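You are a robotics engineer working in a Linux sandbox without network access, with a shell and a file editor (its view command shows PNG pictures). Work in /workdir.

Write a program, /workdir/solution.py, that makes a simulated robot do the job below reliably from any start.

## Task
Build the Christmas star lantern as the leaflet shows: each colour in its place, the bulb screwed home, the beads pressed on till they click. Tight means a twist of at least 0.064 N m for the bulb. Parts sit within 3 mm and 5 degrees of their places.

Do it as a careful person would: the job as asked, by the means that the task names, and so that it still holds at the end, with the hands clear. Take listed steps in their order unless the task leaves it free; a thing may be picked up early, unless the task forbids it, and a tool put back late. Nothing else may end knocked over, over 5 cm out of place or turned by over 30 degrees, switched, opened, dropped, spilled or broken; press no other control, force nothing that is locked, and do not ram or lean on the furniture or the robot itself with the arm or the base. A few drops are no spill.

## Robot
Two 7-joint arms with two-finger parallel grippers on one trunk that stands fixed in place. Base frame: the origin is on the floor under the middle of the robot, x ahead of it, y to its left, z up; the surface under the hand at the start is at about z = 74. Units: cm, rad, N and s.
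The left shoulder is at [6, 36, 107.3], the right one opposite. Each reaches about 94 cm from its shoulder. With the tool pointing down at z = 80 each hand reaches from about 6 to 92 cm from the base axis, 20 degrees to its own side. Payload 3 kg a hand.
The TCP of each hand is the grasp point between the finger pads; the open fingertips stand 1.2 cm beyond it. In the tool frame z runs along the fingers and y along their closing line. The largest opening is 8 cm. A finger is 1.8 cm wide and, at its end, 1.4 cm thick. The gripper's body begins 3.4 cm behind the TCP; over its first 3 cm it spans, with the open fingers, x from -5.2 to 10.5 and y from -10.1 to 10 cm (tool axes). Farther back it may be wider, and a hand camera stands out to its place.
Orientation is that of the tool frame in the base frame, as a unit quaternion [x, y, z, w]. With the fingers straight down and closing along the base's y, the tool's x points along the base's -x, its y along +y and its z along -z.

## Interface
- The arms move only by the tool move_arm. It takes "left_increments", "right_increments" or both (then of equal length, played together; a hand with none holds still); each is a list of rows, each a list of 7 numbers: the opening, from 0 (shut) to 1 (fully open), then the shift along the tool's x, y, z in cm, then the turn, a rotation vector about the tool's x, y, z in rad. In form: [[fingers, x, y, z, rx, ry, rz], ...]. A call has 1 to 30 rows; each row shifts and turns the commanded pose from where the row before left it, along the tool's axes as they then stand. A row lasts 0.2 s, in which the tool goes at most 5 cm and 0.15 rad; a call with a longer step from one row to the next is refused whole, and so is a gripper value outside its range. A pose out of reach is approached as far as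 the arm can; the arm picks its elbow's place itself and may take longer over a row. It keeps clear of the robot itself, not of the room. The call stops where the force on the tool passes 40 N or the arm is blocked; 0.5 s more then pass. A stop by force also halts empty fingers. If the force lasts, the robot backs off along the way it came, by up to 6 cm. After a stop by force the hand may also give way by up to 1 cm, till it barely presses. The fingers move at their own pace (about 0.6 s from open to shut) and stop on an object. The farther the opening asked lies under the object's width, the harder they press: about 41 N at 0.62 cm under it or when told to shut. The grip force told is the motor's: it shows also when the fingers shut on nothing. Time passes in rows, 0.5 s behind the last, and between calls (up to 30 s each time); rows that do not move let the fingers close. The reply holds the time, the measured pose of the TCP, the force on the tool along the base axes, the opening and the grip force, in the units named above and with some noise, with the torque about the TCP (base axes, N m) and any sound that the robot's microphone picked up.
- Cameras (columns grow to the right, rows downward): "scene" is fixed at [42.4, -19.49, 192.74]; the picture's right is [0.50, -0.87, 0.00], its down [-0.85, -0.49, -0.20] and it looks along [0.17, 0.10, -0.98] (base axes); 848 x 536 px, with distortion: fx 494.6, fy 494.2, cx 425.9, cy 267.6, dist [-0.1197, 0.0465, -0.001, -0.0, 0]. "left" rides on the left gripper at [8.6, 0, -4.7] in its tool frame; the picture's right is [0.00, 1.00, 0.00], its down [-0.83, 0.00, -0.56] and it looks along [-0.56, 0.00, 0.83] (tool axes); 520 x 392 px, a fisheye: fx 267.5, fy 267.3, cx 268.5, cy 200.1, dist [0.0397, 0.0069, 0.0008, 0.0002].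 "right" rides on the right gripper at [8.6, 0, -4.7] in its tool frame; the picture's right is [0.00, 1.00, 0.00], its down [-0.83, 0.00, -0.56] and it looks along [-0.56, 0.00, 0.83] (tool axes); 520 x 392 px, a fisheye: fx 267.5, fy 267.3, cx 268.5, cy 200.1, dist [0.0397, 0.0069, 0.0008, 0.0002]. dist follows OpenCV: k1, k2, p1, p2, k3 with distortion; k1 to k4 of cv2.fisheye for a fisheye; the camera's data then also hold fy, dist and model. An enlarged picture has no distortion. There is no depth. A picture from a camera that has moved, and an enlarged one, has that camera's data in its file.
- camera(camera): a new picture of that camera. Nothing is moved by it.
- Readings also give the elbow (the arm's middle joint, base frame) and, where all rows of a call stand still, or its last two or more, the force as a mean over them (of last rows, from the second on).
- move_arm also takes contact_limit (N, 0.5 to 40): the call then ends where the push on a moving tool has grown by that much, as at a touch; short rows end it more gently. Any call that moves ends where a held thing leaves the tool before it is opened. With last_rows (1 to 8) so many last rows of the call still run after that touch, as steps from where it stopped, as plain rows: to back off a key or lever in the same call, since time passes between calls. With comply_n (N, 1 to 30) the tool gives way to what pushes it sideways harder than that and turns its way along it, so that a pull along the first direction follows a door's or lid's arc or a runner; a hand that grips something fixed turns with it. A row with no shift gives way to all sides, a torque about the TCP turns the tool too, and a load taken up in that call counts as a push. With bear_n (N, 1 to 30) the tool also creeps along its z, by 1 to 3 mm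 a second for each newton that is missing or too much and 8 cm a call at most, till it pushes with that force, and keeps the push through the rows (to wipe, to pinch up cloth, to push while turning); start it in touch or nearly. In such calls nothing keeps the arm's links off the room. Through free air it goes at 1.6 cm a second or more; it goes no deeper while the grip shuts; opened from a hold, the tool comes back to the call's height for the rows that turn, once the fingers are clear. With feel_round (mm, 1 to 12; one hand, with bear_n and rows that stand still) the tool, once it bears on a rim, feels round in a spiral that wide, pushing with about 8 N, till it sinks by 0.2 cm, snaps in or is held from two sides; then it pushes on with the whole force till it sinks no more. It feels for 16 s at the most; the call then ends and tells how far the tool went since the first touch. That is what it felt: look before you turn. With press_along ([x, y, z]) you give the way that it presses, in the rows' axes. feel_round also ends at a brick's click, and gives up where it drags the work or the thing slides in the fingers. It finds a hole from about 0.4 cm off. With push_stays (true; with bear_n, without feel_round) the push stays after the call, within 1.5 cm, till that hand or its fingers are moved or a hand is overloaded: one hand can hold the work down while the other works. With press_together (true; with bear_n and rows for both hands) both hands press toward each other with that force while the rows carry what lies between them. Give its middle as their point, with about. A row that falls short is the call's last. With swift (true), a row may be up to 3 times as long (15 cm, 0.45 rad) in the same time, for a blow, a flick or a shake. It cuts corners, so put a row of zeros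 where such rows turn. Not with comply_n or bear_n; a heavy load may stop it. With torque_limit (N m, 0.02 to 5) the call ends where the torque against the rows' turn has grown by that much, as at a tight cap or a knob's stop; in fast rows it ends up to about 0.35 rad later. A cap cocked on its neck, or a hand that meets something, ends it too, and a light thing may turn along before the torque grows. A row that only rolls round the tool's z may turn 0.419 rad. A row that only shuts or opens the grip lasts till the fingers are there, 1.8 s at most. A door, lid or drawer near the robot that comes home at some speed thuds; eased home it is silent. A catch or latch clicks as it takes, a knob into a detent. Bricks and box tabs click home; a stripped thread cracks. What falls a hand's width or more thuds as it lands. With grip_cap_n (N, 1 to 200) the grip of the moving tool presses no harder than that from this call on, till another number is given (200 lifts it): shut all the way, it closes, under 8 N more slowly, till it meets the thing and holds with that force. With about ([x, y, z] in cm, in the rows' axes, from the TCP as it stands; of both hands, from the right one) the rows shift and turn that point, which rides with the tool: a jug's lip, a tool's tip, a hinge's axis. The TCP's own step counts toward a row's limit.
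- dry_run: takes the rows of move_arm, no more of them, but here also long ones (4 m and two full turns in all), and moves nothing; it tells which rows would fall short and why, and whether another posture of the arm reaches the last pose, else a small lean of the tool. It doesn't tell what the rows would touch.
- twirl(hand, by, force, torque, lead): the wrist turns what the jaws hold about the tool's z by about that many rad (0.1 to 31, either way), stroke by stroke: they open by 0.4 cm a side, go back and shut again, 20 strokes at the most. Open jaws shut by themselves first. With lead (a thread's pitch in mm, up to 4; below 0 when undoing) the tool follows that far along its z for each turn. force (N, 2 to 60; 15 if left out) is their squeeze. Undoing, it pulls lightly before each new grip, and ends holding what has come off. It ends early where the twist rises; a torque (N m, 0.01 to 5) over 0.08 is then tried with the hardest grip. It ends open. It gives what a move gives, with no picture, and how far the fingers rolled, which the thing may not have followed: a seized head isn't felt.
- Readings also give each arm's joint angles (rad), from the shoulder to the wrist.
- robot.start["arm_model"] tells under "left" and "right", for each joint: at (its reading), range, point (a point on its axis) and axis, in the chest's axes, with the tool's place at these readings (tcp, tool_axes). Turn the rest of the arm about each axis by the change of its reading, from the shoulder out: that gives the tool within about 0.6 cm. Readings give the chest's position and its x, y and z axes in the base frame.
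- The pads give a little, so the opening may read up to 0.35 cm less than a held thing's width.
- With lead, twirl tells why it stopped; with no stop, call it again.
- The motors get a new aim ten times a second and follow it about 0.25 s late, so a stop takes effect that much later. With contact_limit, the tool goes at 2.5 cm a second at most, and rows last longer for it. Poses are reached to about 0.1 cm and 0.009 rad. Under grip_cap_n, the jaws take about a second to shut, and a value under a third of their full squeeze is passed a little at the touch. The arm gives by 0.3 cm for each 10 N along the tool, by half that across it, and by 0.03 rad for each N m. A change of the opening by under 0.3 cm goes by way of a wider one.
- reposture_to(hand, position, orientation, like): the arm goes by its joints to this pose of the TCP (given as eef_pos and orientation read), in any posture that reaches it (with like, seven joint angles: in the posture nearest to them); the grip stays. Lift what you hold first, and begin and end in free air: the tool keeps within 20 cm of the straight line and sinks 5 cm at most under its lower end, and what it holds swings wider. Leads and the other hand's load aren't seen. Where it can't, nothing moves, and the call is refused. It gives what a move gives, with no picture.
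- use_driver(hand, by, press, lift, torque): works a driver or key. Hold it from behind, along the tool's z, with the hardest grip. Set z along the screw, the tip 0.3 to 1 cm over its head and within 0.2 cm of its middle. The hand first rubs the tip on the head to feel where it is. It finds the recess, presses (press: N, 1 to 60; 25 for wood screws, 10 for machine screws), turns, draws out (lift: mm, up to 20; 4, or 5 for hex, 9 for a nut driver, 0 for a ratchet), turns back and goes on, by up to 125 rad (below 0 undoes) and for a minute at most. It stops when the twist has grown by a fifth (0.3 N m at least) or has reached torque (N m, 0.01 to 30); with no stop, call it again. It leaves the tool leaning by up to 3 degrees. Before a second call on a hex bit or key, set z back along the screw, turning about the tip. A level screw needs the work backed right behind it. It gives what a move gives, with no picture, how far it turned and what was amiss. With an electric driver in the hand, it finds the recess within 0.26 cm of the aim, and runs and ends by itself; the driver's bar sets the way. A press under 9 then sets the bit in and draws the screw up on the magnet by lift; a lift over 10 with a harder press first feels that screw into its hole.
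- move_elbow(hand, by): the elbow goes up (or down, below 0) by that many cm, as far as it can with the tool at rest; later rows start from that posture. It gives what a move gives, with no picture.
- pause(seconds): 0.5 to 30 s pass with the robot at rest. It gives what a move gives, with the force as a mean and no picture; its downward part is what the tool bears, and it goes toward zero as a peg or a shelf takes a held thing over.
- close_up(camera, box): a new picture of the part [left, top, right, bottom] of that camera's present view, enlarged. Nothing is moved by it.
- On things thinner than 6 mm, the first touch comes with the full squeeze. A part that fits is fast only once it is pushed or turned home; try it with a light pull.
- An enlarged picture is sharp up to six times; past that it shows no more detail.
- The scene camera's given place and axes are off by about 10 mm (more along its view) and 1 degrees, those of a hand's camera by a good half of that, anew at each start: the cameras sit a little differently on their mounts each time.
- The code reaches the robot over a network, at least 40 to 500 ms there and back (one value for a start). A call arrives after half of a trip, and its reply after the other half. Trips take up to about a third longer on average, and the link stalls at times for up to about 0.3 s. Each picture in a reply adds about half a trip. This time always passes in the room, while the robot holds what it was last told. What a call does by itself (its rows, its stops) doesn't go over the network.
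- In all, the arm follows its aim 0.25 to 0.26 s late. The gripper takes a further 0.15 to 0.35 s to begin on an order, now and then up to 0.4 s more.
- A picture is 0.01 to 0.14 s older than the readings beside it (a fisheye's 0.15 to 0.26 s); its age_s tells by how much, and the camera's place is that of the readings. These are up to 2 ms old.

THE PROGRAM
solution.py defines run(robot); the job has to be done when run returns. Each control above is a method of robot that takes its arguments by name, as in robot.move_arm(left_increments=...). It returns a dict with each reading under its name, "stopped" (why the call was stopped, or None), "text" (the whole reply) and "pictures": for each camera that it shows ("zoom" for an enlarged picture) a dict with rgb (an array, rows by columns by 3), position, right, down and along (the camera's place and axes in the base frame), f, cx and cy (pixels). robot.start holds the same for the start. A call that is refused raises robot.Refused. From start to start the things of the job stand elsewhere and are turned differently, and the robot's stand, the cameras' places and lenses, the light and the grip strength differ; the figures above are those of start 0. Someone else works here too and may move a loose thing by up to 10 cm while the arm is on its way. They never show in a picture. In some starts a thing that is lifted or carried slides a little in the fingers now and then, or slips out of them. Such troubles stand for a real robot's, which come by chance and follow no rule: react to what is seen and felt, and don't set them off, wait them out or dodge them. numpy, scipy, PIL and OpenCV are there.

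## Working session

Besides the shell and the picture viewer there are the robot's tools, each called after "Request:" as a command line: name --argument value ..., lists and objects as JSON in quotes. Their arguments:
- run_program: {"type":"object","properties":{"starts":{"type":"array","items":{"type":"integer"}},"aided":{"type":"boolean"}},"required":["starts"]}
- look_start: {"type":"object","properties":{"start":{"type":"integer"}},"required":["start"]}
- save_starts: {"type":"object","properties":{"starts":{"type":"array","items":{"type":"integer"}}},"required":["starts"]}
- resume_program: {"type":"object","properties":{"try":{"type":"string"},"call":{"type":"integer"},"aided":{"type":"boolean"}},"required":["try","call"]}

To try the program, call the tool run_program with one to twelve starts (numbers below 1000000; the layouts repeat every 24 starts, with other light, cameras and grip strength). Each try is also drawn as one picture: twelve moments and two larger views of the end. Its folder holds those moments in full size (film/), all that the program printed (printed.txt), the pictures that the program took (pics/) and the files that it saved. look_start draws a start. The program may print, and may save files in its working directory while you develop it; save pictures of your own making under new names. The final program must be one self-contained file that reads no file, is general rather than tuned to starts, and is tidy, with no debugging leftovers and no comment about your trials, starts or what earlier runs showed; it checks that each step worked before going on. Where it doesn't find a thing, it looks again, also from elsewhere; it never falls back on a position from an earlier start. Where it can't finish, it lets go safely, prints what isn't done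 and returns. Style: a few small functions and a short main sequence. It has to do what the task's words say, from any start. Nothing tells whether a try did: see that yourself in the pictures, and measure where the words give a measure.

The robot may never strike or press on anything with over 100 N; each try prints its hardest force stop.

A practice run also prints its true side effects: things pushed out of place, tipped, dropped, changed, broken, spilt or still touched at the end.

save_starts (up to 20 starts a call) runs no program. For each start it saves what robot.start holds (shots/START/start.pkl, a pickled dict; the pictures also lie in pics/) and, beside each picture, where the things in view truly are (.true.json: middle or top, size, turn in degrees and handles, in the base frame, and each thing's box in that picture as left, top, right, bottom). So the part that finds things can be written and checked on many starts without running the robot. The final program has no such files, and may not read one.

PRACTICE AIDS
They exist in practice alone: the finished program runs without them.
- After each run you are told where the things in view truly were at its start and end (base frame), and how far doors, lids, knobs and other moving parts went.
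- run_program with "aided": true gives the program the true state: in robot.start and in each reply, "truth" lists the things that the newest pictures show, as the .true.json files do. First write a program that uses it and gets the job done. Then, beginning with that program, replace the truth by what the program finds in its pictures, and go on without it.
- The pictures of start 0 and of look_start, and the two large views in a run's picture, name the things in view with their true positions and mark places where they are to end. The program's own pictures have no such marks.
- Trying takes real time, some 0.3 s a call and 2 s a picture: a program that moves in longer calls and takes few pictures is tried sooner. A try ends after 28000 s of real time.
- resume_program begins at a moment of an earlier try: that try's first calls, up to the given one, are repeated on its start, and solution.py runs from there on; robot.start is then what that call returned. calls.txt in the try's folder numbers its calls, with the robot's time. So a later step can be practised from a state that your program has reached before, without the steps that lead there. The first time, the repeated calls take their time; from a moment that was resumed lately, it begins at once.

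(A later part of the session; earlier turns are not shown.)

View /tmp/m.png

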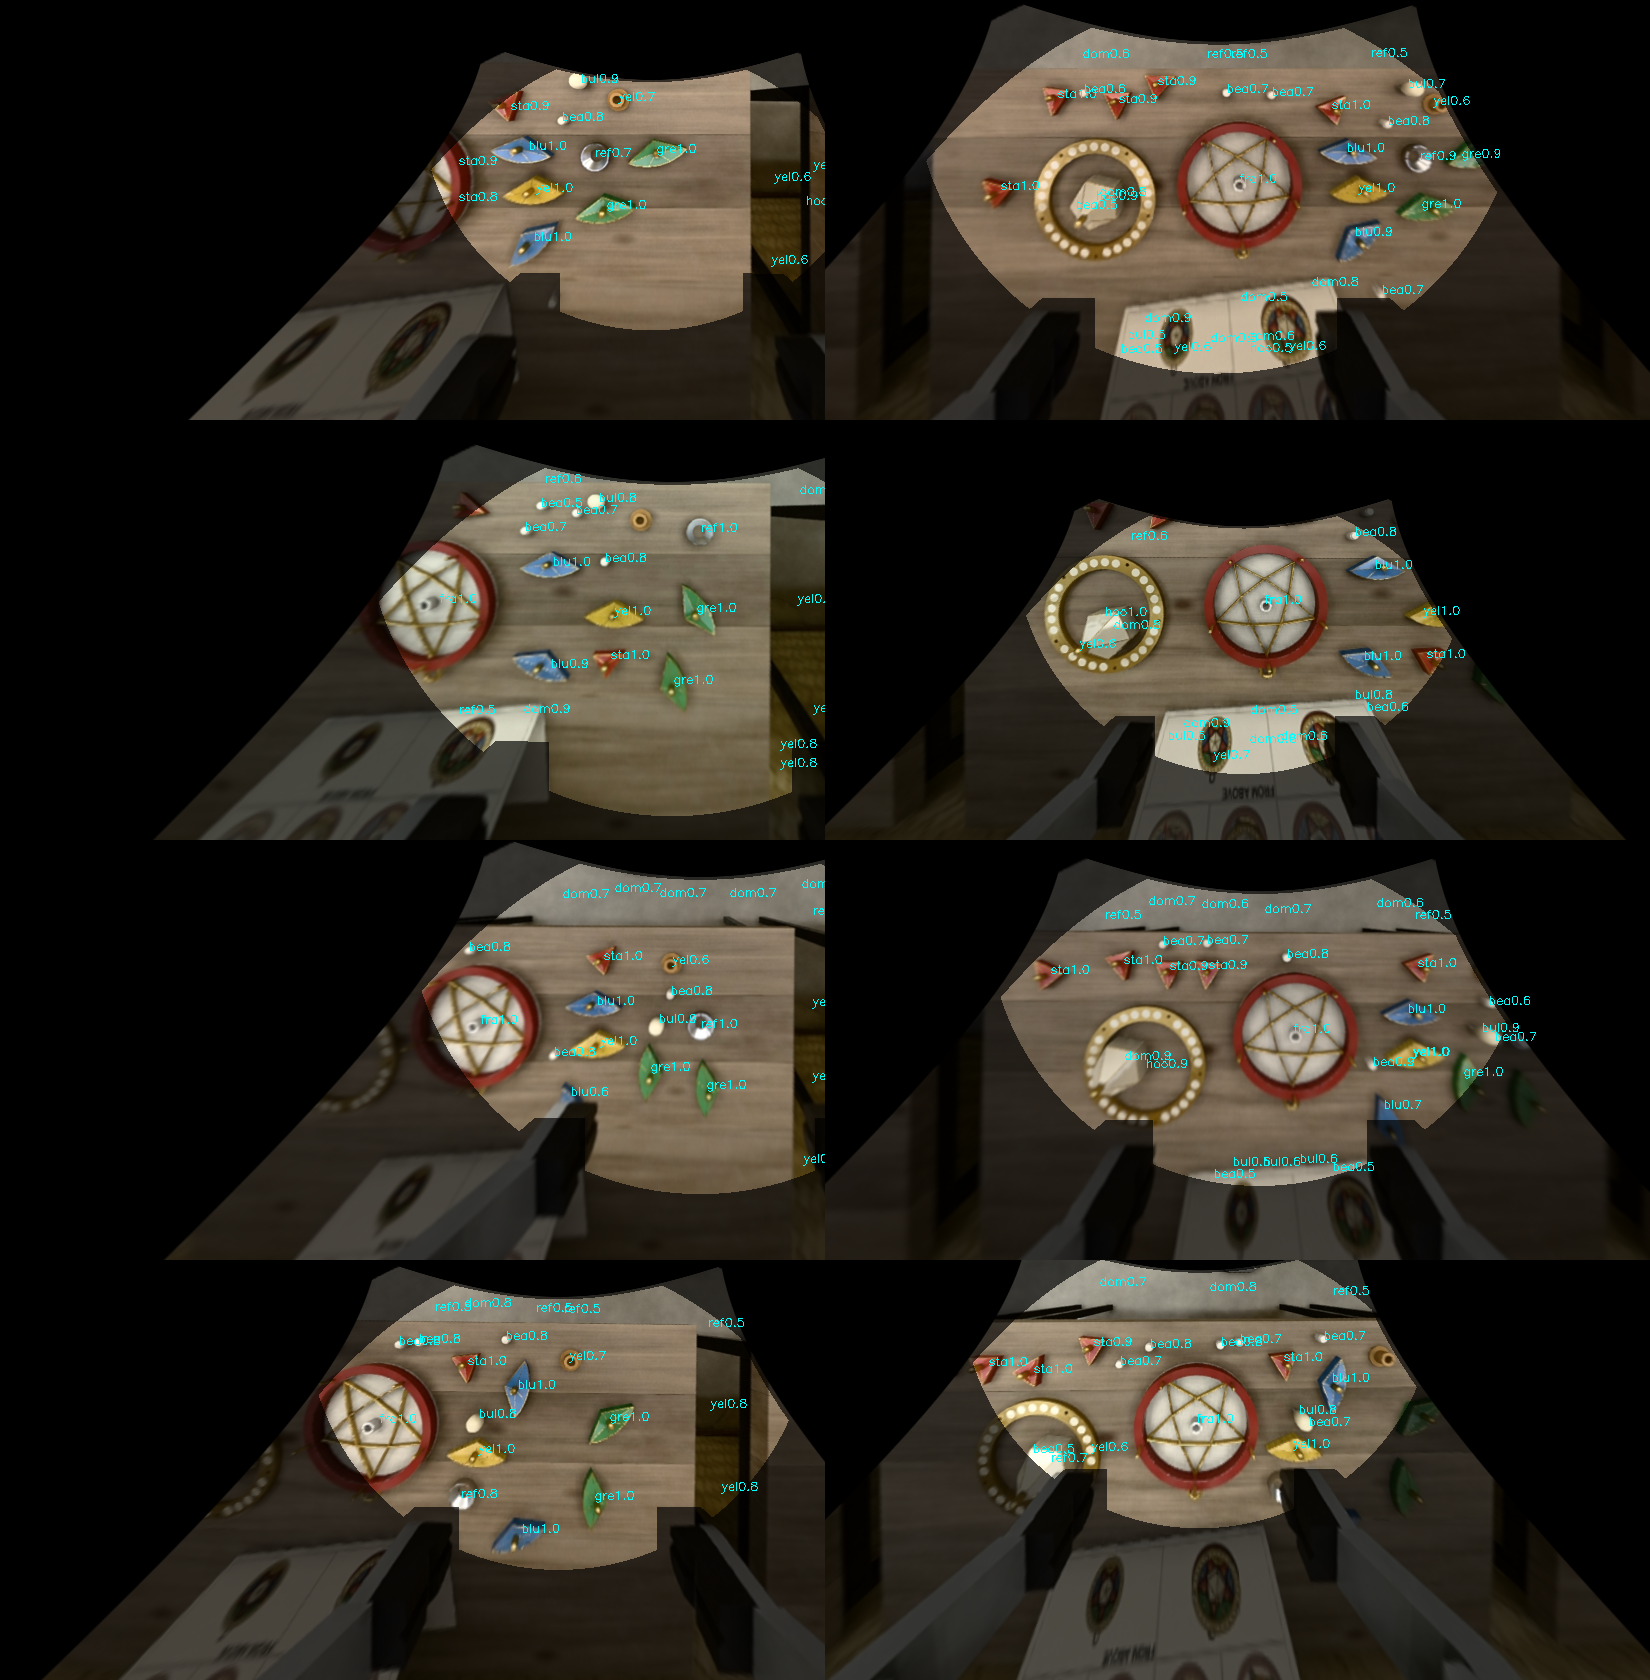

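```bash
cd /workdir && ls -la . src dev runs && cat src/a_geometry.py
```

```text
.:
total 40
drwxr-xr-x  8 agent agent 4096 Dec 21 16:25 .
drwxr-xr-x 22 root  root  4096 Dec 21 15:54 ..
drwxr-xr-x  2 agent agent 4096 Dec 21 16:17 dev
drwxr-xr-x  2 agent agent 4096 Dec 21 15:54 pics
drwxr-xr-x 11 agent agent 4096 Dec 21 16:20 runs
drwxr-xr-x 26 agent agent 4096 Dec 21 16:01 shots
-rw-r--r--  1 agent agent 4124 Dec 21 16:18 solution.py
drwxr-xr-x  2 agent agent 4096 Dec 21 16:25 src
drwxr-xr-x  3 agent agent 4096 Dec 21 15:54 start0

dev:
total 44
drwxr-xr-x 2 agent agent 4096 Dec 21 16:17 .
drwxr-xr-x 8 agent agent 4096 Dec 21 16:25 ..
-rw-r--r-- 1 agent agent 3279 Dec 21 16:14 ba0.py
-rw-r--r-- 1 agent agent 2857 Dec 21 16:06 base.py
-rw-r--r-- 1 agent agent  679 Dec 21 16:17 chk.py
-rw-r--r-- 1 agent agent 3200 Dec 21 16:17 dims.json
-rw-r--r-- 1 agent agent 7550 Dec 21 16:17 dims.py
-rw-r--r-- 1 agent agent 4810 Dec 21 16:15 eng.py
-rw-r--r-- 1 agent agent  435 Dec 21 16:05 mont.py

runs:
total 44
drwxr-xr-x 11 agent agent 4096 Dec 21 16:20 .
drwxr-xr-x  8 agent agent 4096 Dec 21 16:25 ..
drwxr-xr-x  4 agent agent 4096 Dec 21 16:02 003_start6
drwxr-xr-x  4 agent agent 4096 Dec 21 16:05 004_start6
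drwxr-xr-x  4 agent agent 4096 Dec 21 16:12 005_start6
drwxr-xr-x  4 agent agent 4096 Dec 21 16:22 006_start0
drwxr-xr-x  4 agent agent 4096 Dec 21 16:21 006_start1
drwxr-xr-x  4 agent agent 4096 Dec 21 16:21 006_start12
drwxr-xr-x  4 agent agent 4096 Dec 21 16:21 006_start15
drwxr-xr-x  4 agent agent 4096 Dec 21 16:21 006_start17
drwxr-xr-x  4 agent agent 4096 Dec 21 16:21 006_start22

src:
total 32
drwxr-xr-x 2 agent agent  4096 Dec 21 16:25 .
drwxr-xr-x 8 agent agent  4096 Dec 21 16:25 ..
-rw-r--r-- 1 agent agent  8318 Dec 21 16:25 a_geometry.py
-rw-r--r-- 1 agent agent 12170 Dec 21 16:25 b_vision.py
"""Builds the star lantern: reflector, bulb, star points, fan panes, dome, hoop, beads.

Parts are spotted by colour in the hand cameras' wide pictures and then measured by fitting
edge models to close-ups.  The right hand does the building; a part that it cannot take from
straight above is first brought to a free place near it.  Lengths are in cm, angles in rad.
"""
from dataclasses import dataclass

import cv2
import numpy as np
from numpy.linalg import inv, norm
from scipy.ndimage import gaussian_filter1d, maximum_filter
from scipy.spatial import ConvexHull
from scipy.spatial.transform import Rotation

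PI = np.pi
FIFTH = 2 * PI / 5
UP = np.array([0., 0., 1.])


class Trouble(Exception):
    """A step did not work out."""


# ---------------------------------------------------------------- poses

def pose(place=(0, 0, 0), yaw=0., axes=None):
    T = np.eye(4)
    T[:3, :3] = Rotation.from_rotvec(yaw * UP).as_matrix() if axes is None else axes
    T[:3, 3] = place
    return T


def twist(step):
    """The pose made of a shift and a rotation vector."""
    return pose(step[:3], axes=Rotation.from_rotvec(step[3:]).as_matrix())


def untwist(T):
    return np.r_[T[:3, 3], Rotation.from_matrix(T[:3, :3]).as_rotvec()]


def apply(T, points):
    return np.asarray(points, float) @ T[:3, :3].T + T[:3, 3]


def raised(T, by):
    return pose(by * UP) @ T


def heading(T):
    return np.arctan2(T[1, 0] - T[0, 1], T[0, 0] + T[1, 1])


def tilt(T):
    return np.arccos(np.clip(T[2, 2], -1, 1))


def wrap(angle, period=2 * PI):
    return (angle + period / 2) % period - period / 2


def polar(radius, angle, z=0.):
    radius, angle, z = np.broadcast_arrays(radius, angle, z)
    return np.stack([radius * np.cos(angle), radius * np.sin(angle), z], -1)


def circle(radius, z, centre=(0, 0), count=32):
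    return polar(radius, np.arange(count) * 2 * PI / count, z) + [centre[0], centre[1], 0]


def box(xs, ys, zs):
    return np.array([[x, y, z] for x in xs for y in ys for z in zs], float)


# ---------------------------------------------------------------- shapes

def samples(start, end, spacing, wire=0.):
    """Rows of point, direction and wire radius along a line."""
    length = norm(end - start)
    count = max(1, int(length / spacing))
    return [[*(start + t * (end - start)), *((end - start) / length), wire]
            for t in (np.arange(count) + .5) / count]


class Shape:
    """What a camera sees of a thing: sharp edges, rounded bodies, and solids that hide edges."""

    def __init__(self, spacing=.25):
        self.spacing, self.edges, self.bodies, self.solids = spacing, [], [], []

    def line(self, points, closed=False, wire=0.):
        points = np.array(points, float)
        for a, b in zip(points, np.roll(points, -1, 0) if closed else points[1:]):
            self.edges += samples(a, b, self.spacing, wire)
        return self

    def ring(self, radius, z, centre=(0, 0), count=32):
        return self.line(circle(radius, z, centre, count), closed=True)

    def solid(self, corners):
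        self.solids.append(np.unique(ConvexHull(corners).equations.round(5), axis=0))
        return self

    def hollow(self, inner, outer, height):
        for k in range(24):
            self.solid([polar(r, (k + e) * PI / 12, z)
                        for r in (inner + .05, outer) for e in (0, 1) for z in (0, height)])
        return self

    def lathe(self, profile, centre=(0, 0), count=32):
        self.bodies.append(np.concatenate([circle(r, z, centre, count) for r, z in profile]))
        return self.solid(np.concatenate([circle(r, z, centre, 12) for r, z in profile]))

    def knob(self, foot, top):
        return self.lathe([(.64, foot), (.64, top - .345), (.305, top)]).ring(.305, top, count=12)


FLOOR, RIB_TOP, RIM_TOP, SOCKET_TOP, PIN_TOP, PIN_RING = .62, 1.45, 2.21, 2.27, 4.15, 11.31
HOOP_TOP = .87
FIFTHS = np.arange(5) * FIFTH


def pane_shape(wires, foot, spokes):
    top = np.c_[wires, np.full(len(wires), 1.225)]
    foot = np.c_[foot, np.zeros(len(foot))]
    shape = Shape().line(top, closed=True, wire=.05).line(foot, closed=True)
    for corner in top[spokes]:
        shape.line([corner, corner + (1 - .7 / norm(corner[:2])) * (1.5 * UP - corner)], wire=.04)
    return shape.solid(np.r_[top, foot, [1.45 * UP]]).knob(1.4, 3.)


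def point_shape():
    return pane_shape([(3.744, 0), (-1.605, 2.594), (-1.605, -2.594)],
                      [(3.87, 0), (-1.668, 2.708), (-1.668, -2.708)], [0, 1, 2])


def fan_shape():
    def sector(apex, radius, half):
        return np.r_[[[apex, 0]], polar(radius, np.linspace(-half, half, 7))[:, :2] - [7.756, 0]]
    return pane_shape(sector(-2.172, 10.371, .582), sector(-2.248, 10.41, .589), [0, 1, 3, 5, 7])


def dome_shape():
    foot, eaves, crown = polar(4.91, FIFTHS), polar(4.91, FIFTHS, 2.836), polar(1.06, FIFTHS, 6.)
    shape = Shape().line(foot, closed=True).line(eaves, closed=True, wire=.05)
    for low, high in zip(eaves, crown):
        shape.line([low, high], wire=.05)
    return shape.solid(np.r_[foot, eaves * [.99, .99, 1], crown - .05 * UP]).knob(6., 7.61)


def hoop_shape():
    shape = Shape(.8).ring(9.38, HOOP_TOP, count=96).ring(12.22, HOOP_TOP, count=96)
    for k in range(30):
        size, radius, z = (.88, 10.81, HOOP_TOP + .02) if k % 6 else (.335, PIN_RING, HOOP_TOP)
        shape.ring(size, z, polar(radius, k * PI / 15), 12)
    return shape.hollow(9.38, 12.22, HOOP_TOP)


def bulb_shape():
    glass = [(.93, 1.22), (1.375, 2.06), (1.375, 3.17), (.93, 3.8), (.31, 4.03)]
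    return Shape(.2).lathe(glass).lathe([(.6, .1), (.6, 1.22)])


def bead_shape():
    return Shape(.15).lathe([(.8, 0), (.8, 1.15)]).lathe([(.72, 1.15), (.67, 1.46), (.3, 1.71)])


def reflector_shape():
    shape = Shape().ring(2.6, 1.29, count=48).ring(2.4, 1.29, count=48).ring(1.278, .283)
    return shape.ring(2.6, 0, count=48).hollow(2.4, 2.6, 1.29)


def frame_shape(ribs=True):
    shape = Shape(.6).ring(10.5, RIM_TOP, count=96).ring(12.22, RIM_TOP, count=96)
    shape.hollow(10.5, 12.22, RIM_TOP)
    for angle in FIFTHS:
        pin = [(.297, RIM_TOP), (.297, PIN_TOP - .15), (.18, PIN_TOP)]
        shape.lathe(pin, polar(PIN_RING, angle), 16)
        tip, left, right = polar(10.52, angle), polar(5.2, angle + PI / 5), polar(5.2, angle - PI / 5)
        for a, b in ((tip, left), (right, tip), (right, left)) if ribs else ():
            along = (b - a) / norm(b - a)
            side = .14 * np.cross(UP, along)
            section = [side + FLOOR * UP, side + 1.3 * UP, RIB_TOP * UP, 1.3 * UP - side, FLOOR * UP - side]
            shape.solid([end + corner for end in (a, b) for corner in section])
            for corner in section:
                shape.line([a + .7 * along + corner, b - .7 * along + corner])
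    return shape


@dataclass
class Kind:
    """A sort of thing: its looks, its size and how it is held."""
    name: str
    shape: Shape
    colour: str         # it fills the ring 'core' with this colour and leaves the ring 'halo' free
    core: tuple
    halo: tuple
    level: float        # height of what shows that colour
    radius: float
    height: float
    period: float       # the turn after which it looks the same; 0 for a round thing
    width: float = 0.   # between the fingers
    hold: float = 0.    # height of the TCP over its foot


def fan_kind(colour):
    return Kind(colour + ' fan pane', fan_shape(), colour, (0, 2.1), (6.5, 7.5), 1.2, 5.9, 3., 2 * PI, 1.28, 2.9)


FRAME = Kind('frame', frame_shape(), 'red', (10.7, 12), (13.5, 14.5), 2., 12.3, PIN_TOP, FIFTH)
HOOP = Kind('hoop', hoop_shape(), 'gold', (9.7, 11.9), (13, 14), .8, 12.3, HOOP_TOP, FIFTH, 2.84, 1.32)
DOME = Kind('dome', dome_shape(), 'pale', (0, 3.9), (7, 8), 3., 5., 7.6, FIFTH, 1.28, 7.45)
GREEN, BLUE, YELLOW = fan_kind('green'), fan_kind('blue'), fan_kind('yellow')
POINT = Kind('star point', point_shape(), 'red', (0, 1.9), (4.5, 5.2), 1.2, 3.9, 3., 2 * PI, 1.28, 2.9)
REFLECTOR = Kind('reflector', reflector_shape(), 'steel', (1.5, 2.5), (3.4, 4.2), 1., 2.6, 1.3, 0, 5.2, 1.85)
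BULB = Kind('bulb', bulb_shape(), 'white', (0, 1.45), (2.8, 3.4), 2.7, 1.4, 4., 0, 2.76, 2.9)
BEAD = Kind('bead', bead_shape(), 'white', (0, .8), (1.7, 2.3), 1.2, .8, 1.7, 0, 1.6, 1.6)
KINDS = [FRAME, HOOP, DOME, GREEN, BLUE, YELLOW, POINT, REFLECTOR, BULB, BEAD]
```

```bash
cd /workdir && cat src/b_vision.py && cat /tmp/t.py && cat dev/base.py
```

```text
# ---------------------------------------------------------------- fitting shapes to pictures

class View:
    """One picture of a hand camera; 'mount' corrects the camera's stated pose."""

    def __init__(self, picture, mount, fingers=()):
        axes = Rotation.from_matrix(np.array([picture[k] for k in ('right', 'down', 'along')]).T)
        self.stated = pose(picture['position'], axes=axes.as_matrix())
        self.T = self.stated @ mount
        self.picture, self.rgb, self.fingers = picture, picture['rgb'], list(fingers)
        lab = cv2.cvtColor(self.rgb.astype(np.float32) / 255, cv2.COLOR_RGB2Lab)
        lab = cv2.GaussianBlur(lab * np.float32([1, 1.5, 1.5]), (0, 0), .8)
        self.slopes = cv2.Sobel(lab, -1, 1, 0) / 8, cv2.Sobel(lab, -1, 0, 1) / 8

    def project(self, points):
        return pixels(self.picture, apply(inv(self.T), points))

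    def shows(self, points, margin=4):
        spots = self.project(points)
        ahead = (points - self.T[:3, 3]) @ self.T[:3, 2] > 1
        return ahead & (spots >= margin).all(-1) & (spots < np.array(self.rgb.shape[1::-1]) - margin).all(-1)


def pixels(picture, points):
    """Where points given in the camera's own frame fall in its picture."""
    flat = points[..., :2] / np.maximum(points[..., 2:], 1e-3)
    if picture.get('model') == 'fisheye':
        off = norm(flat, axis=-1, keepdims=True) + 1e-9
        angle = np.arctan(off)
        flat = flat / off * angle * np.polyval([*picture['dist'][3::-1], 1], angle ** 2)
    return flat * [picture['f'], picture.get('fy', picture['f'])] + [picture['cx'], picture['cy']]


def hidden(points, eye, things):
    """Which points lie behind a solid of one of the things (pairs of shape and pose)."""
    behind = np.zeros(len(points), bool)
    for shape, T in things:
        local, origin = apply(inv(T), points), apply(inv(T), eye)
        for planes in shape.solids:
            near = local @ planes[:, :3].T + planes[:, 3] + .04
            far = planes[:, :3] @ origin + planes[:, 3] + .04
            cut = near / (near - far + 1e-12)
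            enters, leaves = np.where(near > far, cut, 0).max(1), np.where(near > far, 1, cut).min(1)
            behind |= enters.clip(0) < leaves.clip(None, 1)
    return behind


def outline(shape, T, view, others=()):
    """The samples of the shape's edges that the view shows, in the base frame."""
    rows = list(shape.edges)
    for body in shape.bodies:
        hull = cv2.convexHull(view.project(apply(T, body)).astype(np.float32), returnPoints=False)[:, 0]
        for a, b in zip(body[hull], body[np.roll(hull, 1)]):
            rows += samples(a, b, min(shape.spacing, .25))
    rows = np.array(rows)
    rows = np.c_[apply(T, rows[:, :3]), rows[:, 3:6] @ T[:3, :3].T, rows[:, 6]]
    rows = rows[view.shows(rows[:, :3])]
    return rows[~hidden(rows[:, :3], view.T[:3, 3], [(shape, T), *view.fingers, *others])]


def edge_strength(view, rows, span):
    """Normals of the samples in the picture, and how strong an edge lies at each step along them."""
    spots = view.project(rows[:, :3])
    along = view.project(rows[:, :3] + .01 * rows[:, 3:6]) - spots
    along /= norm(along, axis=1, keepdims=True) + 1e-12
    across = along[:, ::-1] * [-1, 1]
    wire = rows[:, 6] * view.picture['f'] / norm(rows[:, :3] - view.T[:3, 3], axis=1)
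    strength = 1.
    for side in (wire, -wire):
        steps = np.arange(-span, span + 1.) + side[:, None]
        grid = spots[:, None] + steps[..., None] * across[:, None]
        taps = [(grid + k * along[:, None]).astype(np.float32) for k in (-1.5, 0, 1.5)]
        dx, dy = (sum(cv2.remap(slope, tap, None, cv2.INTER_LINEAR) for tap in taps) / 3 for slope in view.slopes)
        power = [((dx * way[:, None, :1] + dy * way[:, None, 1:]) ** 2).sum(2) for way in (across, along)]
        strength = strength * np.maximum(power[0] - 3 * power[1], 0) ** .25
    return across, strength


def edge_peaks(strength, count):
    """Offsets and weights of the strongest edges near each sample."""
    before, at, after = strength[:, :-2], strength[:, 1:-1], strength[:, 2:]
    height = np.where((at > before) & (at >= after), at, 0)
    best = np.argsort(-height, axis=1)[:, :count]
    fine = (.5 * (before - after) / np.minimum(before - 2 * at + after, -1e-6)).clip(-.5, .5)
    offset = best - (at.shape[1] - 1) / 2 + np.take_along_axis(fine, best, 1)
    height = np.take_along_axis(height, best, 1)
    return offset, height ** 2 / (height ** 2 + 1) * np.sqrt(height / (height[:, :1] + 1e-6))


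def pull_to_edges(effect, peaks, step, so_far, spread, blurs):
    """Refines a small motion, whose 'effect' on the samples is linear, till they lie on edges."""
    offset, weight = peaks
    for blur in blurs:
        near = weight * np.exp(-.5 * ((offset - (effect @ step)[:, None]) / blur) ** 2)
        total = near.sum(1)
        target, trust = (near * offset).sum(1) / (total + 1e-9), .25 * total / (total + .15) / blur ** 2
        step = np.linalg.solve((effect.T * trust) @ effect + np.diag(spread ** -2.),
                               effect.T @ (trust * target) - so_far / spread ** 2)
    match = weight * np.exp(-.5 * ((offset - (effect @ step)[:, None]) / 1.2) ** 2)
    return match.max(1).mean(), step


def search_edges(effect, strength, spread, blur):
    """A few promising small motions out of many within the spread."""
    span = strength.shape[1] // 2
    reward = gaussian_filter1d(strength / (strength + 2), blur, axis=1)
    reward[:, [0, -1]] = 0
    tries = np.random.default_rng(0).normal(size=(2000, 6)) * spread
    index = np.rint(tries @ effect.T + span).astype(int).clip(0, 2 * span)
    return tries[np.argsort(-reward[np.arange(len(effect)), index].sum(1))[:5]]


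def fit(shape, guess, view, spread, others=(), pivot=None, rounds=3):
    """The pose near the guess at which the shape's edges match the picture, and how well (0 to 1).

    'spread' tells how far the guess may be off, as shifts and turns in the pivot's frame.
    """
    pivot = pose(guess[:3, 3]) if pivot is None else pivot
    spread, moved, T, score = np.maximum(spread, 1e-5), np.zeros(6), guess, 0.
    for turn in range(rounds):
        rows = outline(shape, T, view, others)
        if len(rows) < 15:
            return T, 0.
        rows = rows[::1 + len(rows) // (300 if turn == 0 else 900)]
        spots = view.project(rows[:, :3])
        shifts = np.array([view.project(apply(pivot @ twist(1e-3 * e) @ inv(pivot), rows[:, :3])) - spots
                           for e in np.eye(6)]) / 1e-3
        reach = np.sqrt(((shifts * spread[:, None, None]) ** 2).sum(0).mean())
        span = int(np.clip(3 * reach, 6, 90)) if turn == 0 else 7
        across, strength = edge_strength(view, rows, span)
        effect, peaks = (shifts * across).sum(2).T, edge_peaks(strength, 4 + span // 8)
        blur = max(2., span / 10)
        starts = [np.zeros(6), *(search_edges(effect, strength, spread, blur) if turn == 0 else ())]
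        score, step = max((pull_to_edges(effect, peaks, start, moved, spread, np.geomspace(blur, 1, 10))
                           for start in starts), key=lambda result: result[0])
        moved += step
        T = pivot @ twist(moved) @ inv(pivot) @ guess
    return T, score


def sliding(shift, turn=0.):
    """The spread of a thing that stands on something level."""
    return np.array([shift, shift, .02, 0, 0, turn])


def fit_any_turn(kind, place, view, others=()):
    """Fits an upright thing of which only the rough place is known."""
    count = max(1, int(kind.period * kind.radius / 1.2))
    spread = sliding(.5, .5 * kind.period / count)
    tries = [fit(kind.shape, pose(place, k * kind.period / count), view, spread, others, rounds=1)
             for k in range(count)]
    best = sorted(tries, key=lambda result: -result[1])[:6]
    return max((fit(kind.shape, T, view, spread / 3, others) for T, _ in best), key=lambda result: result[1])


# ---------------------------------------------------------------- spotting things on the table

CELL = .2
GRID = np.stack(np.meshgrid(np.arange(28, 112, CELL), np.arange(-105, 60, CELL), indexing='ij'), -1)


def cell(place):
    index = np.rint((np.asarray(place)[:2] - GRID[0, 0]) / CELL).astype(int)
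    return tuple(index.clip(0, np.array(GRID.shape[:2]) - 1))


def around(place, radius):
    return norm(GRID - np.asarray(place)[:2], axis=-1) < radius


def disc(radius, inner=-1.):
    steps = np.arange(-int(radius / CELL), int(radius / CELL) + 1) * CELL
    off = np.hypot(*np.meshgrid(steps, steps))
    return ((off <= radius) & (off >= inner)).astype(np.uint8)


def morph(mask, operation, radius):
    return cv2.morphologyEx(mask.astype(np.uint8), operation, disc(radius)) > 0


def ring_sum(mask, ring):
    kernel = disc(ring[1], ring[0]).astype(np.float32)
    return cv2.filter2D(mask.astype(np.float32), -1, kernel / kernel.sum(), borderType=cv2.BORDER_CONSTANT)


def largest(mask):
    count, labels, stats, _ = cv2.connectedComponentsWithStats(mask.astype(np.uint8))
    return labels == 1 + stats[1:, cv2.CC_STAT_AREA].argmax() if count > 1 else mask


class TopView:
    """A wide picture laid out on the grid, with its colours sorted against the wood's."""

    def __init__(self, view, level, wood):
        self.eye, self.level = view.T[:3, 3], level + 1.2
        points = np.dstack([GRID, np.full(GRID.shape[:2], self.level)])
        spots = view.project(points).astype(np.float32)
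        rays = points - self.eye
        rays /= norm(rays, axis=-1, keepdims=True)
        self.slant = np.arccos(-rays[..., 2])
        self.seen = view.shows(points) & (rays @ view.T[:3, 2] > .58) & (self.slant < 1.02)
        self.seen[self.seen] = ~hidden(points[self.seen], self.eye, view.fingers)
        rgb = cv2.remap(cv2.GaussianBlur(view.rgb.astype(np.float32), (0, 0), .7), spots, None, cv2.INTER_LINEAR)
        rgb = cv2.GaussianBlur(np.log(rgb + 8), (0, 0), .7)
        tones = np.dstack([rgb.mean(2), rgb[..., 0] - rgb[..., 1], rgb[..., 2] - rgb[..., 1]])
        sample = self.seen & wood
        tones -= np.median(tones[sample if sample.sum() > 500 else self.seen], axis=0)
        light, red, blue = tones.transpose(2, 0, 1)
        plain = self.seen & (np.hypot(red, blue) < .09) & (np.abs(light) < .4)
        weight = cv2.GaussianBlur(plain.astype(np.float32), (0, 0), 20) + .01
        light = light - cv2.GaussianBlur(light * plain, (0, 0), 20) / weight
        self.colours = {name: mask & self.seen for name, mask in self.sort(light, red, blue).items()}

    @staticmethod
    def sort(light, red, blue):
        neutral = (np.abs(red + .06) < .15) & (blue > -.1) & (blue < .33)
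        colours = dict(red=(red > .17) & (red > -.9 * blue), green=(red < -.2) & (blue < .05),
                       blue=(blue - red > .5) & (blue > .2), yellow=(blue < -.3) & (np.abs(red - .03) < .12),
                       white=neutral & (light > .33), steel=neutral & (blue - red > .09))
        colours['pale'] = colours['white'] | (colours['steel'] & (light > .1))
        colours['gold'] = ((blue < -.12) & (np.abs(red) < .2)) | (light > .3)
        for name in ('red', 'green', 'blue', 'yellow'):
            colours[name] = morph(colours[name], cv2.MORPH_CLOSE, .8)
        colours['any'] = (np.hypot(red, blue) > .13) | (light > .33) | colours['steel']
        return colours

    def spot(self, kind, allowed):
        """Places where a thing of that kind seems to stand, the likeliest first, with scores."""
        mask = self.colours[kind.colour]
        seen = ring_sum(self.seen, kind.core)
        halo = self.colours['any'] if kind.colour == 'white' else mask
        score = ring_sum(mask, kind.core) / (seen + 1e-3) - ring_sum(halo, kind.halo)
        score = cv2.GaussianBlur(score * (seen > (.6 if kind.radius > 10 else .95)) * allowed, (0, 0), 1.)
        peaks = (score == maximum_filter(score, int(2 * kind.core[1] / CELL) + 5)) & (score > .5)
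        parallax = (self.eye[2] - (self.level - 1.2 + kind.level)) / (self.eye[2] - self.level)
        places = self.eye[:2] + (GRID[peaks] - self.eye[:2]) * parallax
        return sorted(zip(places, score[peaks]), key=lambda found: -found[1])
import pickle,json,time
exec(open('src/a_geometry.py').read()+open('src/b_vision.py').read())
np.set_printoptions(precision=1,suppress=True)
def fingers(T,w):
    s=Shape()
    for sg in(1,-1): s.solid(np.r_[box((-1.1,1.1),(sg*(w/2-.1),sg*(w/2+1.7)),(1.4,)),box((-1.5,1.5),(sg*(w/2-.1),sg*(w/2+3.5)),(-3.6,))])
    s.solid(box((-3,3),(-11,11),(-3.2,-9))); return [(s,T)]
ims=[];tot=0
import collections; SC=collections.defaultdict(list); FP=collections.defaultdict(list)
for s in range(24):
  d=pickle.load(open(f'shots/{s}/start.pkl','rb')); tr=json.load(open(f'shots/{s}/pics/000_scene.true.json'))['things']+json.load(open(f'shots/{s}/pics/000_left.true.json'))['things']+json.load(open(f'shots/{s}/pics/000_right.true.json'))['things']
  for h in('left','right'):
    t0=time.time()
    T=pose(d[h+'_eef_pos'],axes=Rotation.from_quat(d[h+'_orientation']).as_matrix()); v=View(d['pictures'][h],np.eye(4),fingers(T,8))
    tv=TopView(v,74,(GRID[...,0]>52)&(GRID[...,0]<85)); free=np.ones(GRID.shape[:2],bool)
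    im=cv2.remap(v.rgb,v.project(np.dstack([GRID,np.full(GRID.shape[:2],75.2)])).astype(np.float32),None,1); im[~tv.seen]//=3
    for k in KINDS:
        for p,sc in tv.spot(k,free):
            ds=[norm(p-t['centre'][:2]) for t in tr if t['name'].split()[-1]==k.name.split()[-1]]
            (SC if min(ds)<2.3 else FP)[k.name].append((round(float(sc),2),s,h[0],np.round(p).tolist()))
            if k is HOOP: free&=~(around(p,13.2)&~around(p,8.5))
            else: free&=~around(p,k.core[1]+1.3)
            cv2.putText(im,f'{k.name[:3]}{sc:.1f}',tuple(int(c) for c in cell(p)[::-1]),0,.4,(0,255,255))
    tot+=time.time()-t0
    if s in(1,5,9,14): ims.append(im)
print(tot/48)
for k in SC: print(k,len(SC[k]),np.percentile([c[0] for c in SC[k]],[0,10,50]).round(2).tolist(),'FP',len(FP[k]),sorted(FP[k])[::-1][:8] if k!='bead' else '')
cv2.imwrite('/tmp/m.png',np.vstack([np.hstack(ims[i:i+2]) for i in range(0,8,2)])[...,::-1])
import numpy as np, pickle, time
from scipy.spatial.transform import Rotation as Rot
def down(yaw=0., lean=0., lean_dir=None):
    R=Rot.from_euler('z',yaw).as_matrix()@np.diag([-1.,1,-1])
    if lean:
        d=yaw if lean_dir is None else lean_dir
        R=Rot.from_rotvec(-lean*np.array([-np.sin(d),np.cos(d),0])).as_matrix()@R
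    return R
class A:
    def __init__(s,robot): s.r=robot; s.last=robot.start; s.log=[]; s.g={'left':1.,'right':1.}
    def pose(s,h): return np.array(s.last[h+'_eef_pos']),Rot.from_quat(s.last[h+'_orientation']).as_matrix()
    def rows(s,h,p,R,step=4.,rs=.13):
        p0,R0=s.pose(h); w=Rot.from_matrix(R0.T@R).as_rotvec()
        n=int(max(1,np.ceil(np.linalg.norm(p-p0)/step),np.ceil(np.linalg.norm(w)/rs)))
        out=[];Rc=R0
        for i in range(n):
            out.append([s.g[h],*map(float,Rc.T@(p-p0)/n),*map(float,w/n)]); Rc=Rc@Rot.from_rotvec(w/n).as_matrix()
        return out
    def go(s,h,p,R,step=4.,**k):
        p=np.array(p,float); rows=s.rows(h,p,R,step)
        while rows:
            t=time.time(); s.last=s.r.move_arm(**{h+'_increments':rows[:30]},**k); rows=rows[30:]
            if s.last['stopped']: break
        q,Q=s.pose(h)
        print('go',h,np.round(p,2),'err',np.round(q-p,2),np.round(Rot.from_matrix(Q@R.T).as_rotvec(),4),'stopped',s.last['stopped'],'t',s.last['t'],'real %.1f'%(time.time()-t),list(s.last.get('pictures',{})),'F',s.last[h+'_force'])
        return s.last
    def zoom(s,h,box):
        t=time.time(); r=s.r.close_up(camera=h,box=box); print('zoom real %.1f'%(time.time()-t),r['text']); 
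        s.log.append(dict(pic=r['pictures']['zoom'],pose=s.pose(h),hand=h,box=box)); return r['pictures']['zoom']
    def cam(s,h):
        t=time.time(); r=s.r.camera(camera=h); print('cam real %.1f'%(time.time()-t),r['text']); 
        s.log.append(dict(pic=r['pictures'][h],pose=s.pose(h),hand=h,box=None)); return r['pictures'][h]
    def save(s): pickle.dump(s.log,open('log.pkl','wb'))
CAM_P=np.array([8.6,0,-4.7]); CAM_R=np.array([[0,1,0],[-.8266,0,-.5628],[-.5628,0,.8266]]).T
def fish(pc,pic):
    pc=np.atleast_2d(pc); r=np.hypot(pc[:,0],pc[:,1])+1e-9; th=np.arctan2(r,pc[:,2]); k=pic['dist']
    d=th*(1+k[0]*th**2+k[1]*th**4+k[2]*th**6+k[3]*th**8)
    return np.c_[pic['f']*d*pc[:,0]/r+pic['cx'],pic['fy']*d*pc[:,1]/r+pic['cy']]
def boxfor(a,h,pt,rad):
    p,R=a.pose(h); pc=(R@CAM_R).T@(np.array(pt)-p-R@CAM_P); pic=a.r.start['pictures'][h]
    u=fish(pc,pic)[0]; s=rad/np.linalg.norm(pc)*pic['f']
    return [int(max(0,u[0]-s)),int(max(0,u[1]-s)),int(min(520,u[0]+s)),int(min(392,u[1]+s))]
def view(a,h,pt,dist,yaw,lean,rad,tag,off=0.):
    R=down(yaw,lean); ax=R@CAM_R@np.array([0,np.sin(off),np.cos(off)]); p=np.array(pt)-dist*ax-R@CAM_P
    a.go(h,p,R); a.r.pause(seconds=0.5); a.last=a.r.pause(seconds=0.5); a.zoom(h,boxfor(a,h,pt,rad)); a.log[-1]['tag']=tag
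```

View /workdir/start0/pics/000_scene.png

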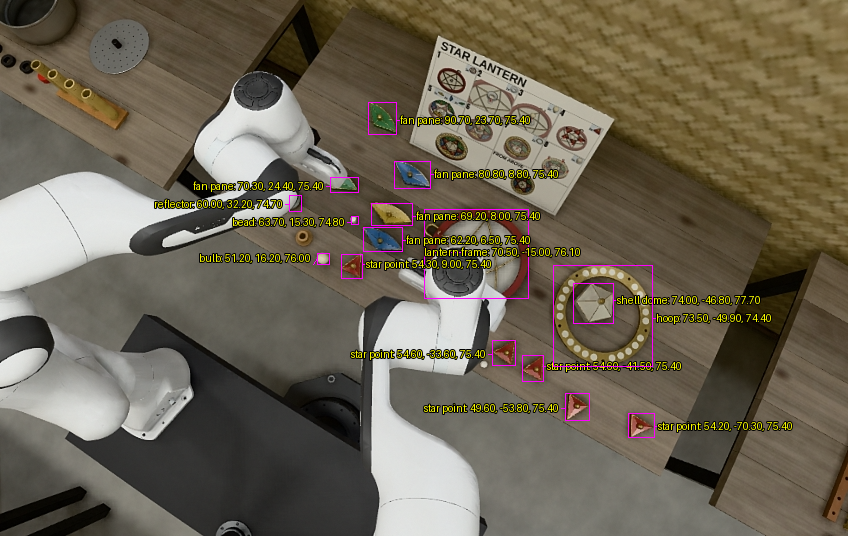

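```bash
cd /workdir && cat solution.py | tail -25; ls runs/006_start0/pics runs/005_start6/pics | head -80; cat dev/mont.py; cat runs/006_start0/calls.txt | head -40
```

```text
    u=fish(pc,pic)[0]; s=rad/np.linalg.norm(pc)*pic['f']
    return [int(max(0,u[0]-s)),int(max(0,u[1]-s)),int(min(520,u[0]+s)),int(min(392,u[1]+s))]
def view(a,h,pt,dist,yaw,lean,rad,tag,off=0.):
    R=down(yaw,lean); ax=R@CAM_R@np.array([0,np.sin(off),np.cos(off)]); p=np.array(pt)-dist*ax-R@CAM_P
    a.go(h,p,R); a.r.pause(seconds=0.5); a.last=a.r.pause(seconds=0.5); a.zoom(h,boxfor(a,h,pt,rad)); a.log[-1]['tag']=tag
def run(robot):
    a=A(robot); T=robot.start['truth']
    F=np.array([t['centre'] for t in T if t['name']=='lantern frame'][0])-[1.5,0,0]
    def still(): a.last=robot.pause(seconds=0.5)
    a.go('right',[58,-62,108],down(0,-.3)); a.cam('right'); a.log[-1]['tag']='survey'
    a.go('left',[58,0,108],down(0,-.3)); a.cam('left'); a.log[-1]['tag']='survey'
    Y=np.arctan2(F[1]-8,F[0]-48)
    view(a,'left',F,38,Y,0.05,15,'frame')
    a.go('left',[58,27,108],down(0,-.3)); a.cam('left'); a.log[-1]['tag']='survey'
    a.go('right',[58,-30,108],down(0,-.3)); a.cam('right'); a.log[-1]['tag']='survey'
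    a.zoom('right',boxfor(a,'right',F+[23,-10,3],12)); a.log[-1]['tag']='leaflet'
    for yaw,lean,d in [(0,0.15,31),(1.2,-.35,27),(2.4,0,31)]:
        view(a,'right',F,d,yaw,lean,14,'frame')
    a.save()
    if abs(F[0]-69)<.2 and abs(F[1]+15)<.2:
        a.go('right',[62,-20,90],down(1.))
        a.go('right',[66,-20,85],down(0.))
        for d in [0,0,0,.02,.02,.02,.02,-.02,-.02,-.02,-.02,.05,.05,-.05,-.05,.1,.1,-.1,-.1,.3,0,-.3,0,1,0,-1,0]:
            r=robot.move_arm(right_increments=[[1,d,d,0,0,0,0]]); print('step',d,r['right_eef_pos'],r['right_orientation'],r['t'])
        for i in range(4): r=robot.pause(seconds=1); print('pause',r['right_eef_pos'])
runs/005_start6/pics:
000_left.json
000_left.png
000_right.json
000_right.png
000_scene.json
000_scene.png
006_zoom.json
006_zoom.png
011_zoom.json
011_zoom.png
016_zoom.json
016_zoom.png
021_zoom.json
021_zoom.png
026_zoom.json
026_zoom.png
031_zoom.json
031_zoom.png
035_zoom.json
035_zoom.png
040_zoom.json
040_zoom.png
045_zoom.json
045_zoom.png
050_zoom.json
050_zoom.png
055_zoom.json
055_zoom.png
060_zoom.json
060_zoom.png
065_zoom.json
065_zoom.png
070_zoom.json
070_zoom.png
075_zoom.json
075_zoom.png
080_zoom.json
080_zoom.png
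085_zoom.json
085_zoom.png
090_zoom.json
090_zoom.png
095_zoom.json
095_zoom.png
099_zoom.json
099_zoom.png
104_zoom.json
104_zoom.png
109_zoom.json
109_zoom.png
113_zoom.json
113_zoom.png
118_zoom.json
118_zoom.png
123_zoom.json
123_zoom.png
128_zoom.json
128_zoom.png
132_zoom.json
132_zoom.png
137_zoom.json
137_zoom.png
142_zoom.json
142_zoom.png
146_zoom.json
146_zoom.png
151_zoom.json
151_zoom.png
155_zoom.json
155_zoom.png
160_zoom.json
160_zoom.png
164_zoom.json
164_zoom.png
169_zoom.json
169_zoom.png
173_zoom.json
173_zoom.png
178_zoom.json
import sys
from PIL import Image, ImageDraw
out=sys.argv[1]; cols=int(sys.argv[2]); fs=sys.argv[3:]
ims=[Image.open(f).convert('RGB') for f in fs]
w=max(i.width for i in ims);h=max(i.height for i in ims)
m=Image.new('RGB',(w*cols,h*((len(ims)+cols-1)//cols)))
d=ImageDraw.Draw(m)
for j,i in enumerate(ims):
    m.paste(i,(w*(j%cols),h*(j//cols))); d.text((w*(j%cols)+3,h*(j//cols)+3),fs[j].split('/')[-1],fill=(255,255,0))
m.save(out)
1 4.1 s move_arm
2 4.5 s camera
3 7.0 s move_arm
4 7.4 s camera
5 9.8 s move_arm
6 11.2 s pause
7 12.6 s pause
8 13.0 s close_up
9 15.9 s move_arm
10 16.2 s camera
11 19.7 s move_arm
12 20.1 s camera
13 20.7 s close_up
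14 23.6 s move_arm
15 24.9 s pause
16 26.3 s pause
17 26.8 s close_up
18 30.0 s move_arm
19 31.3 s pause
20 32.7 s pause
21 33.2 s close_up
22 36.3 s move_arm
23 37.7 s pause
24 39.0 s pause
25 39.4 s close_up
26 42.7 s move_arm
27 45.2 s move_arm
28 46.3 s move_arm
29 47.4 s move_arm
30 48.6 s move_arm
31 49.6 s move_arm
32 50.8 s move_arm
33 51.8 s move_arm
34 53.0 s move_arm
35 54.1 s move_arm
36 55.2 s move_arm
37 56.3 s move_arm
38 57.4 s move_arm
39 58.4 s move_arm
40 59.5 s move_arm
```

```bash
cd /workdir && python3 - <<'E'
import pickle,cv2,numpy as np
L=pickle.load(open('runs/006_start0/log.pkl','rb'))
print([(e['tag'],e['hand'],e['pic']['rgb'].shape) for e in L])
ims=[cv2.resize(e['pic']['rgb'],(520,520)) if e['pic']['rgb'].shape[0]!=392 else np.pad(e['pic']['rgb'],((64,64),(0,0),(0,0))) for e in L]
while len(ims)%3: ims.append(np.zeros_like(ims[0]))
cv2.imwrite('/tmp/m.png',np.vstack([np.hstack(ims[i:i+3]) for i in range(0,len(ims),3)])[...,::-1])
E
```

```text
[('survey', 'right', (392, 520, 3)), ('survey', 'left', (392, 520, 3)), ('frame', 'left', (520, 520, 3)), ('survey', 'left', (392, 520, 3)), ('survey', 'right', (392, 520, 3)), ('leaflet', 'right', (520, 520, 3)), ('frame', 'right', (520, 520, 3)), ('frame', 'right', (520, 520, 3)), ('frame', 'right', (520, 520, 3))]
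```

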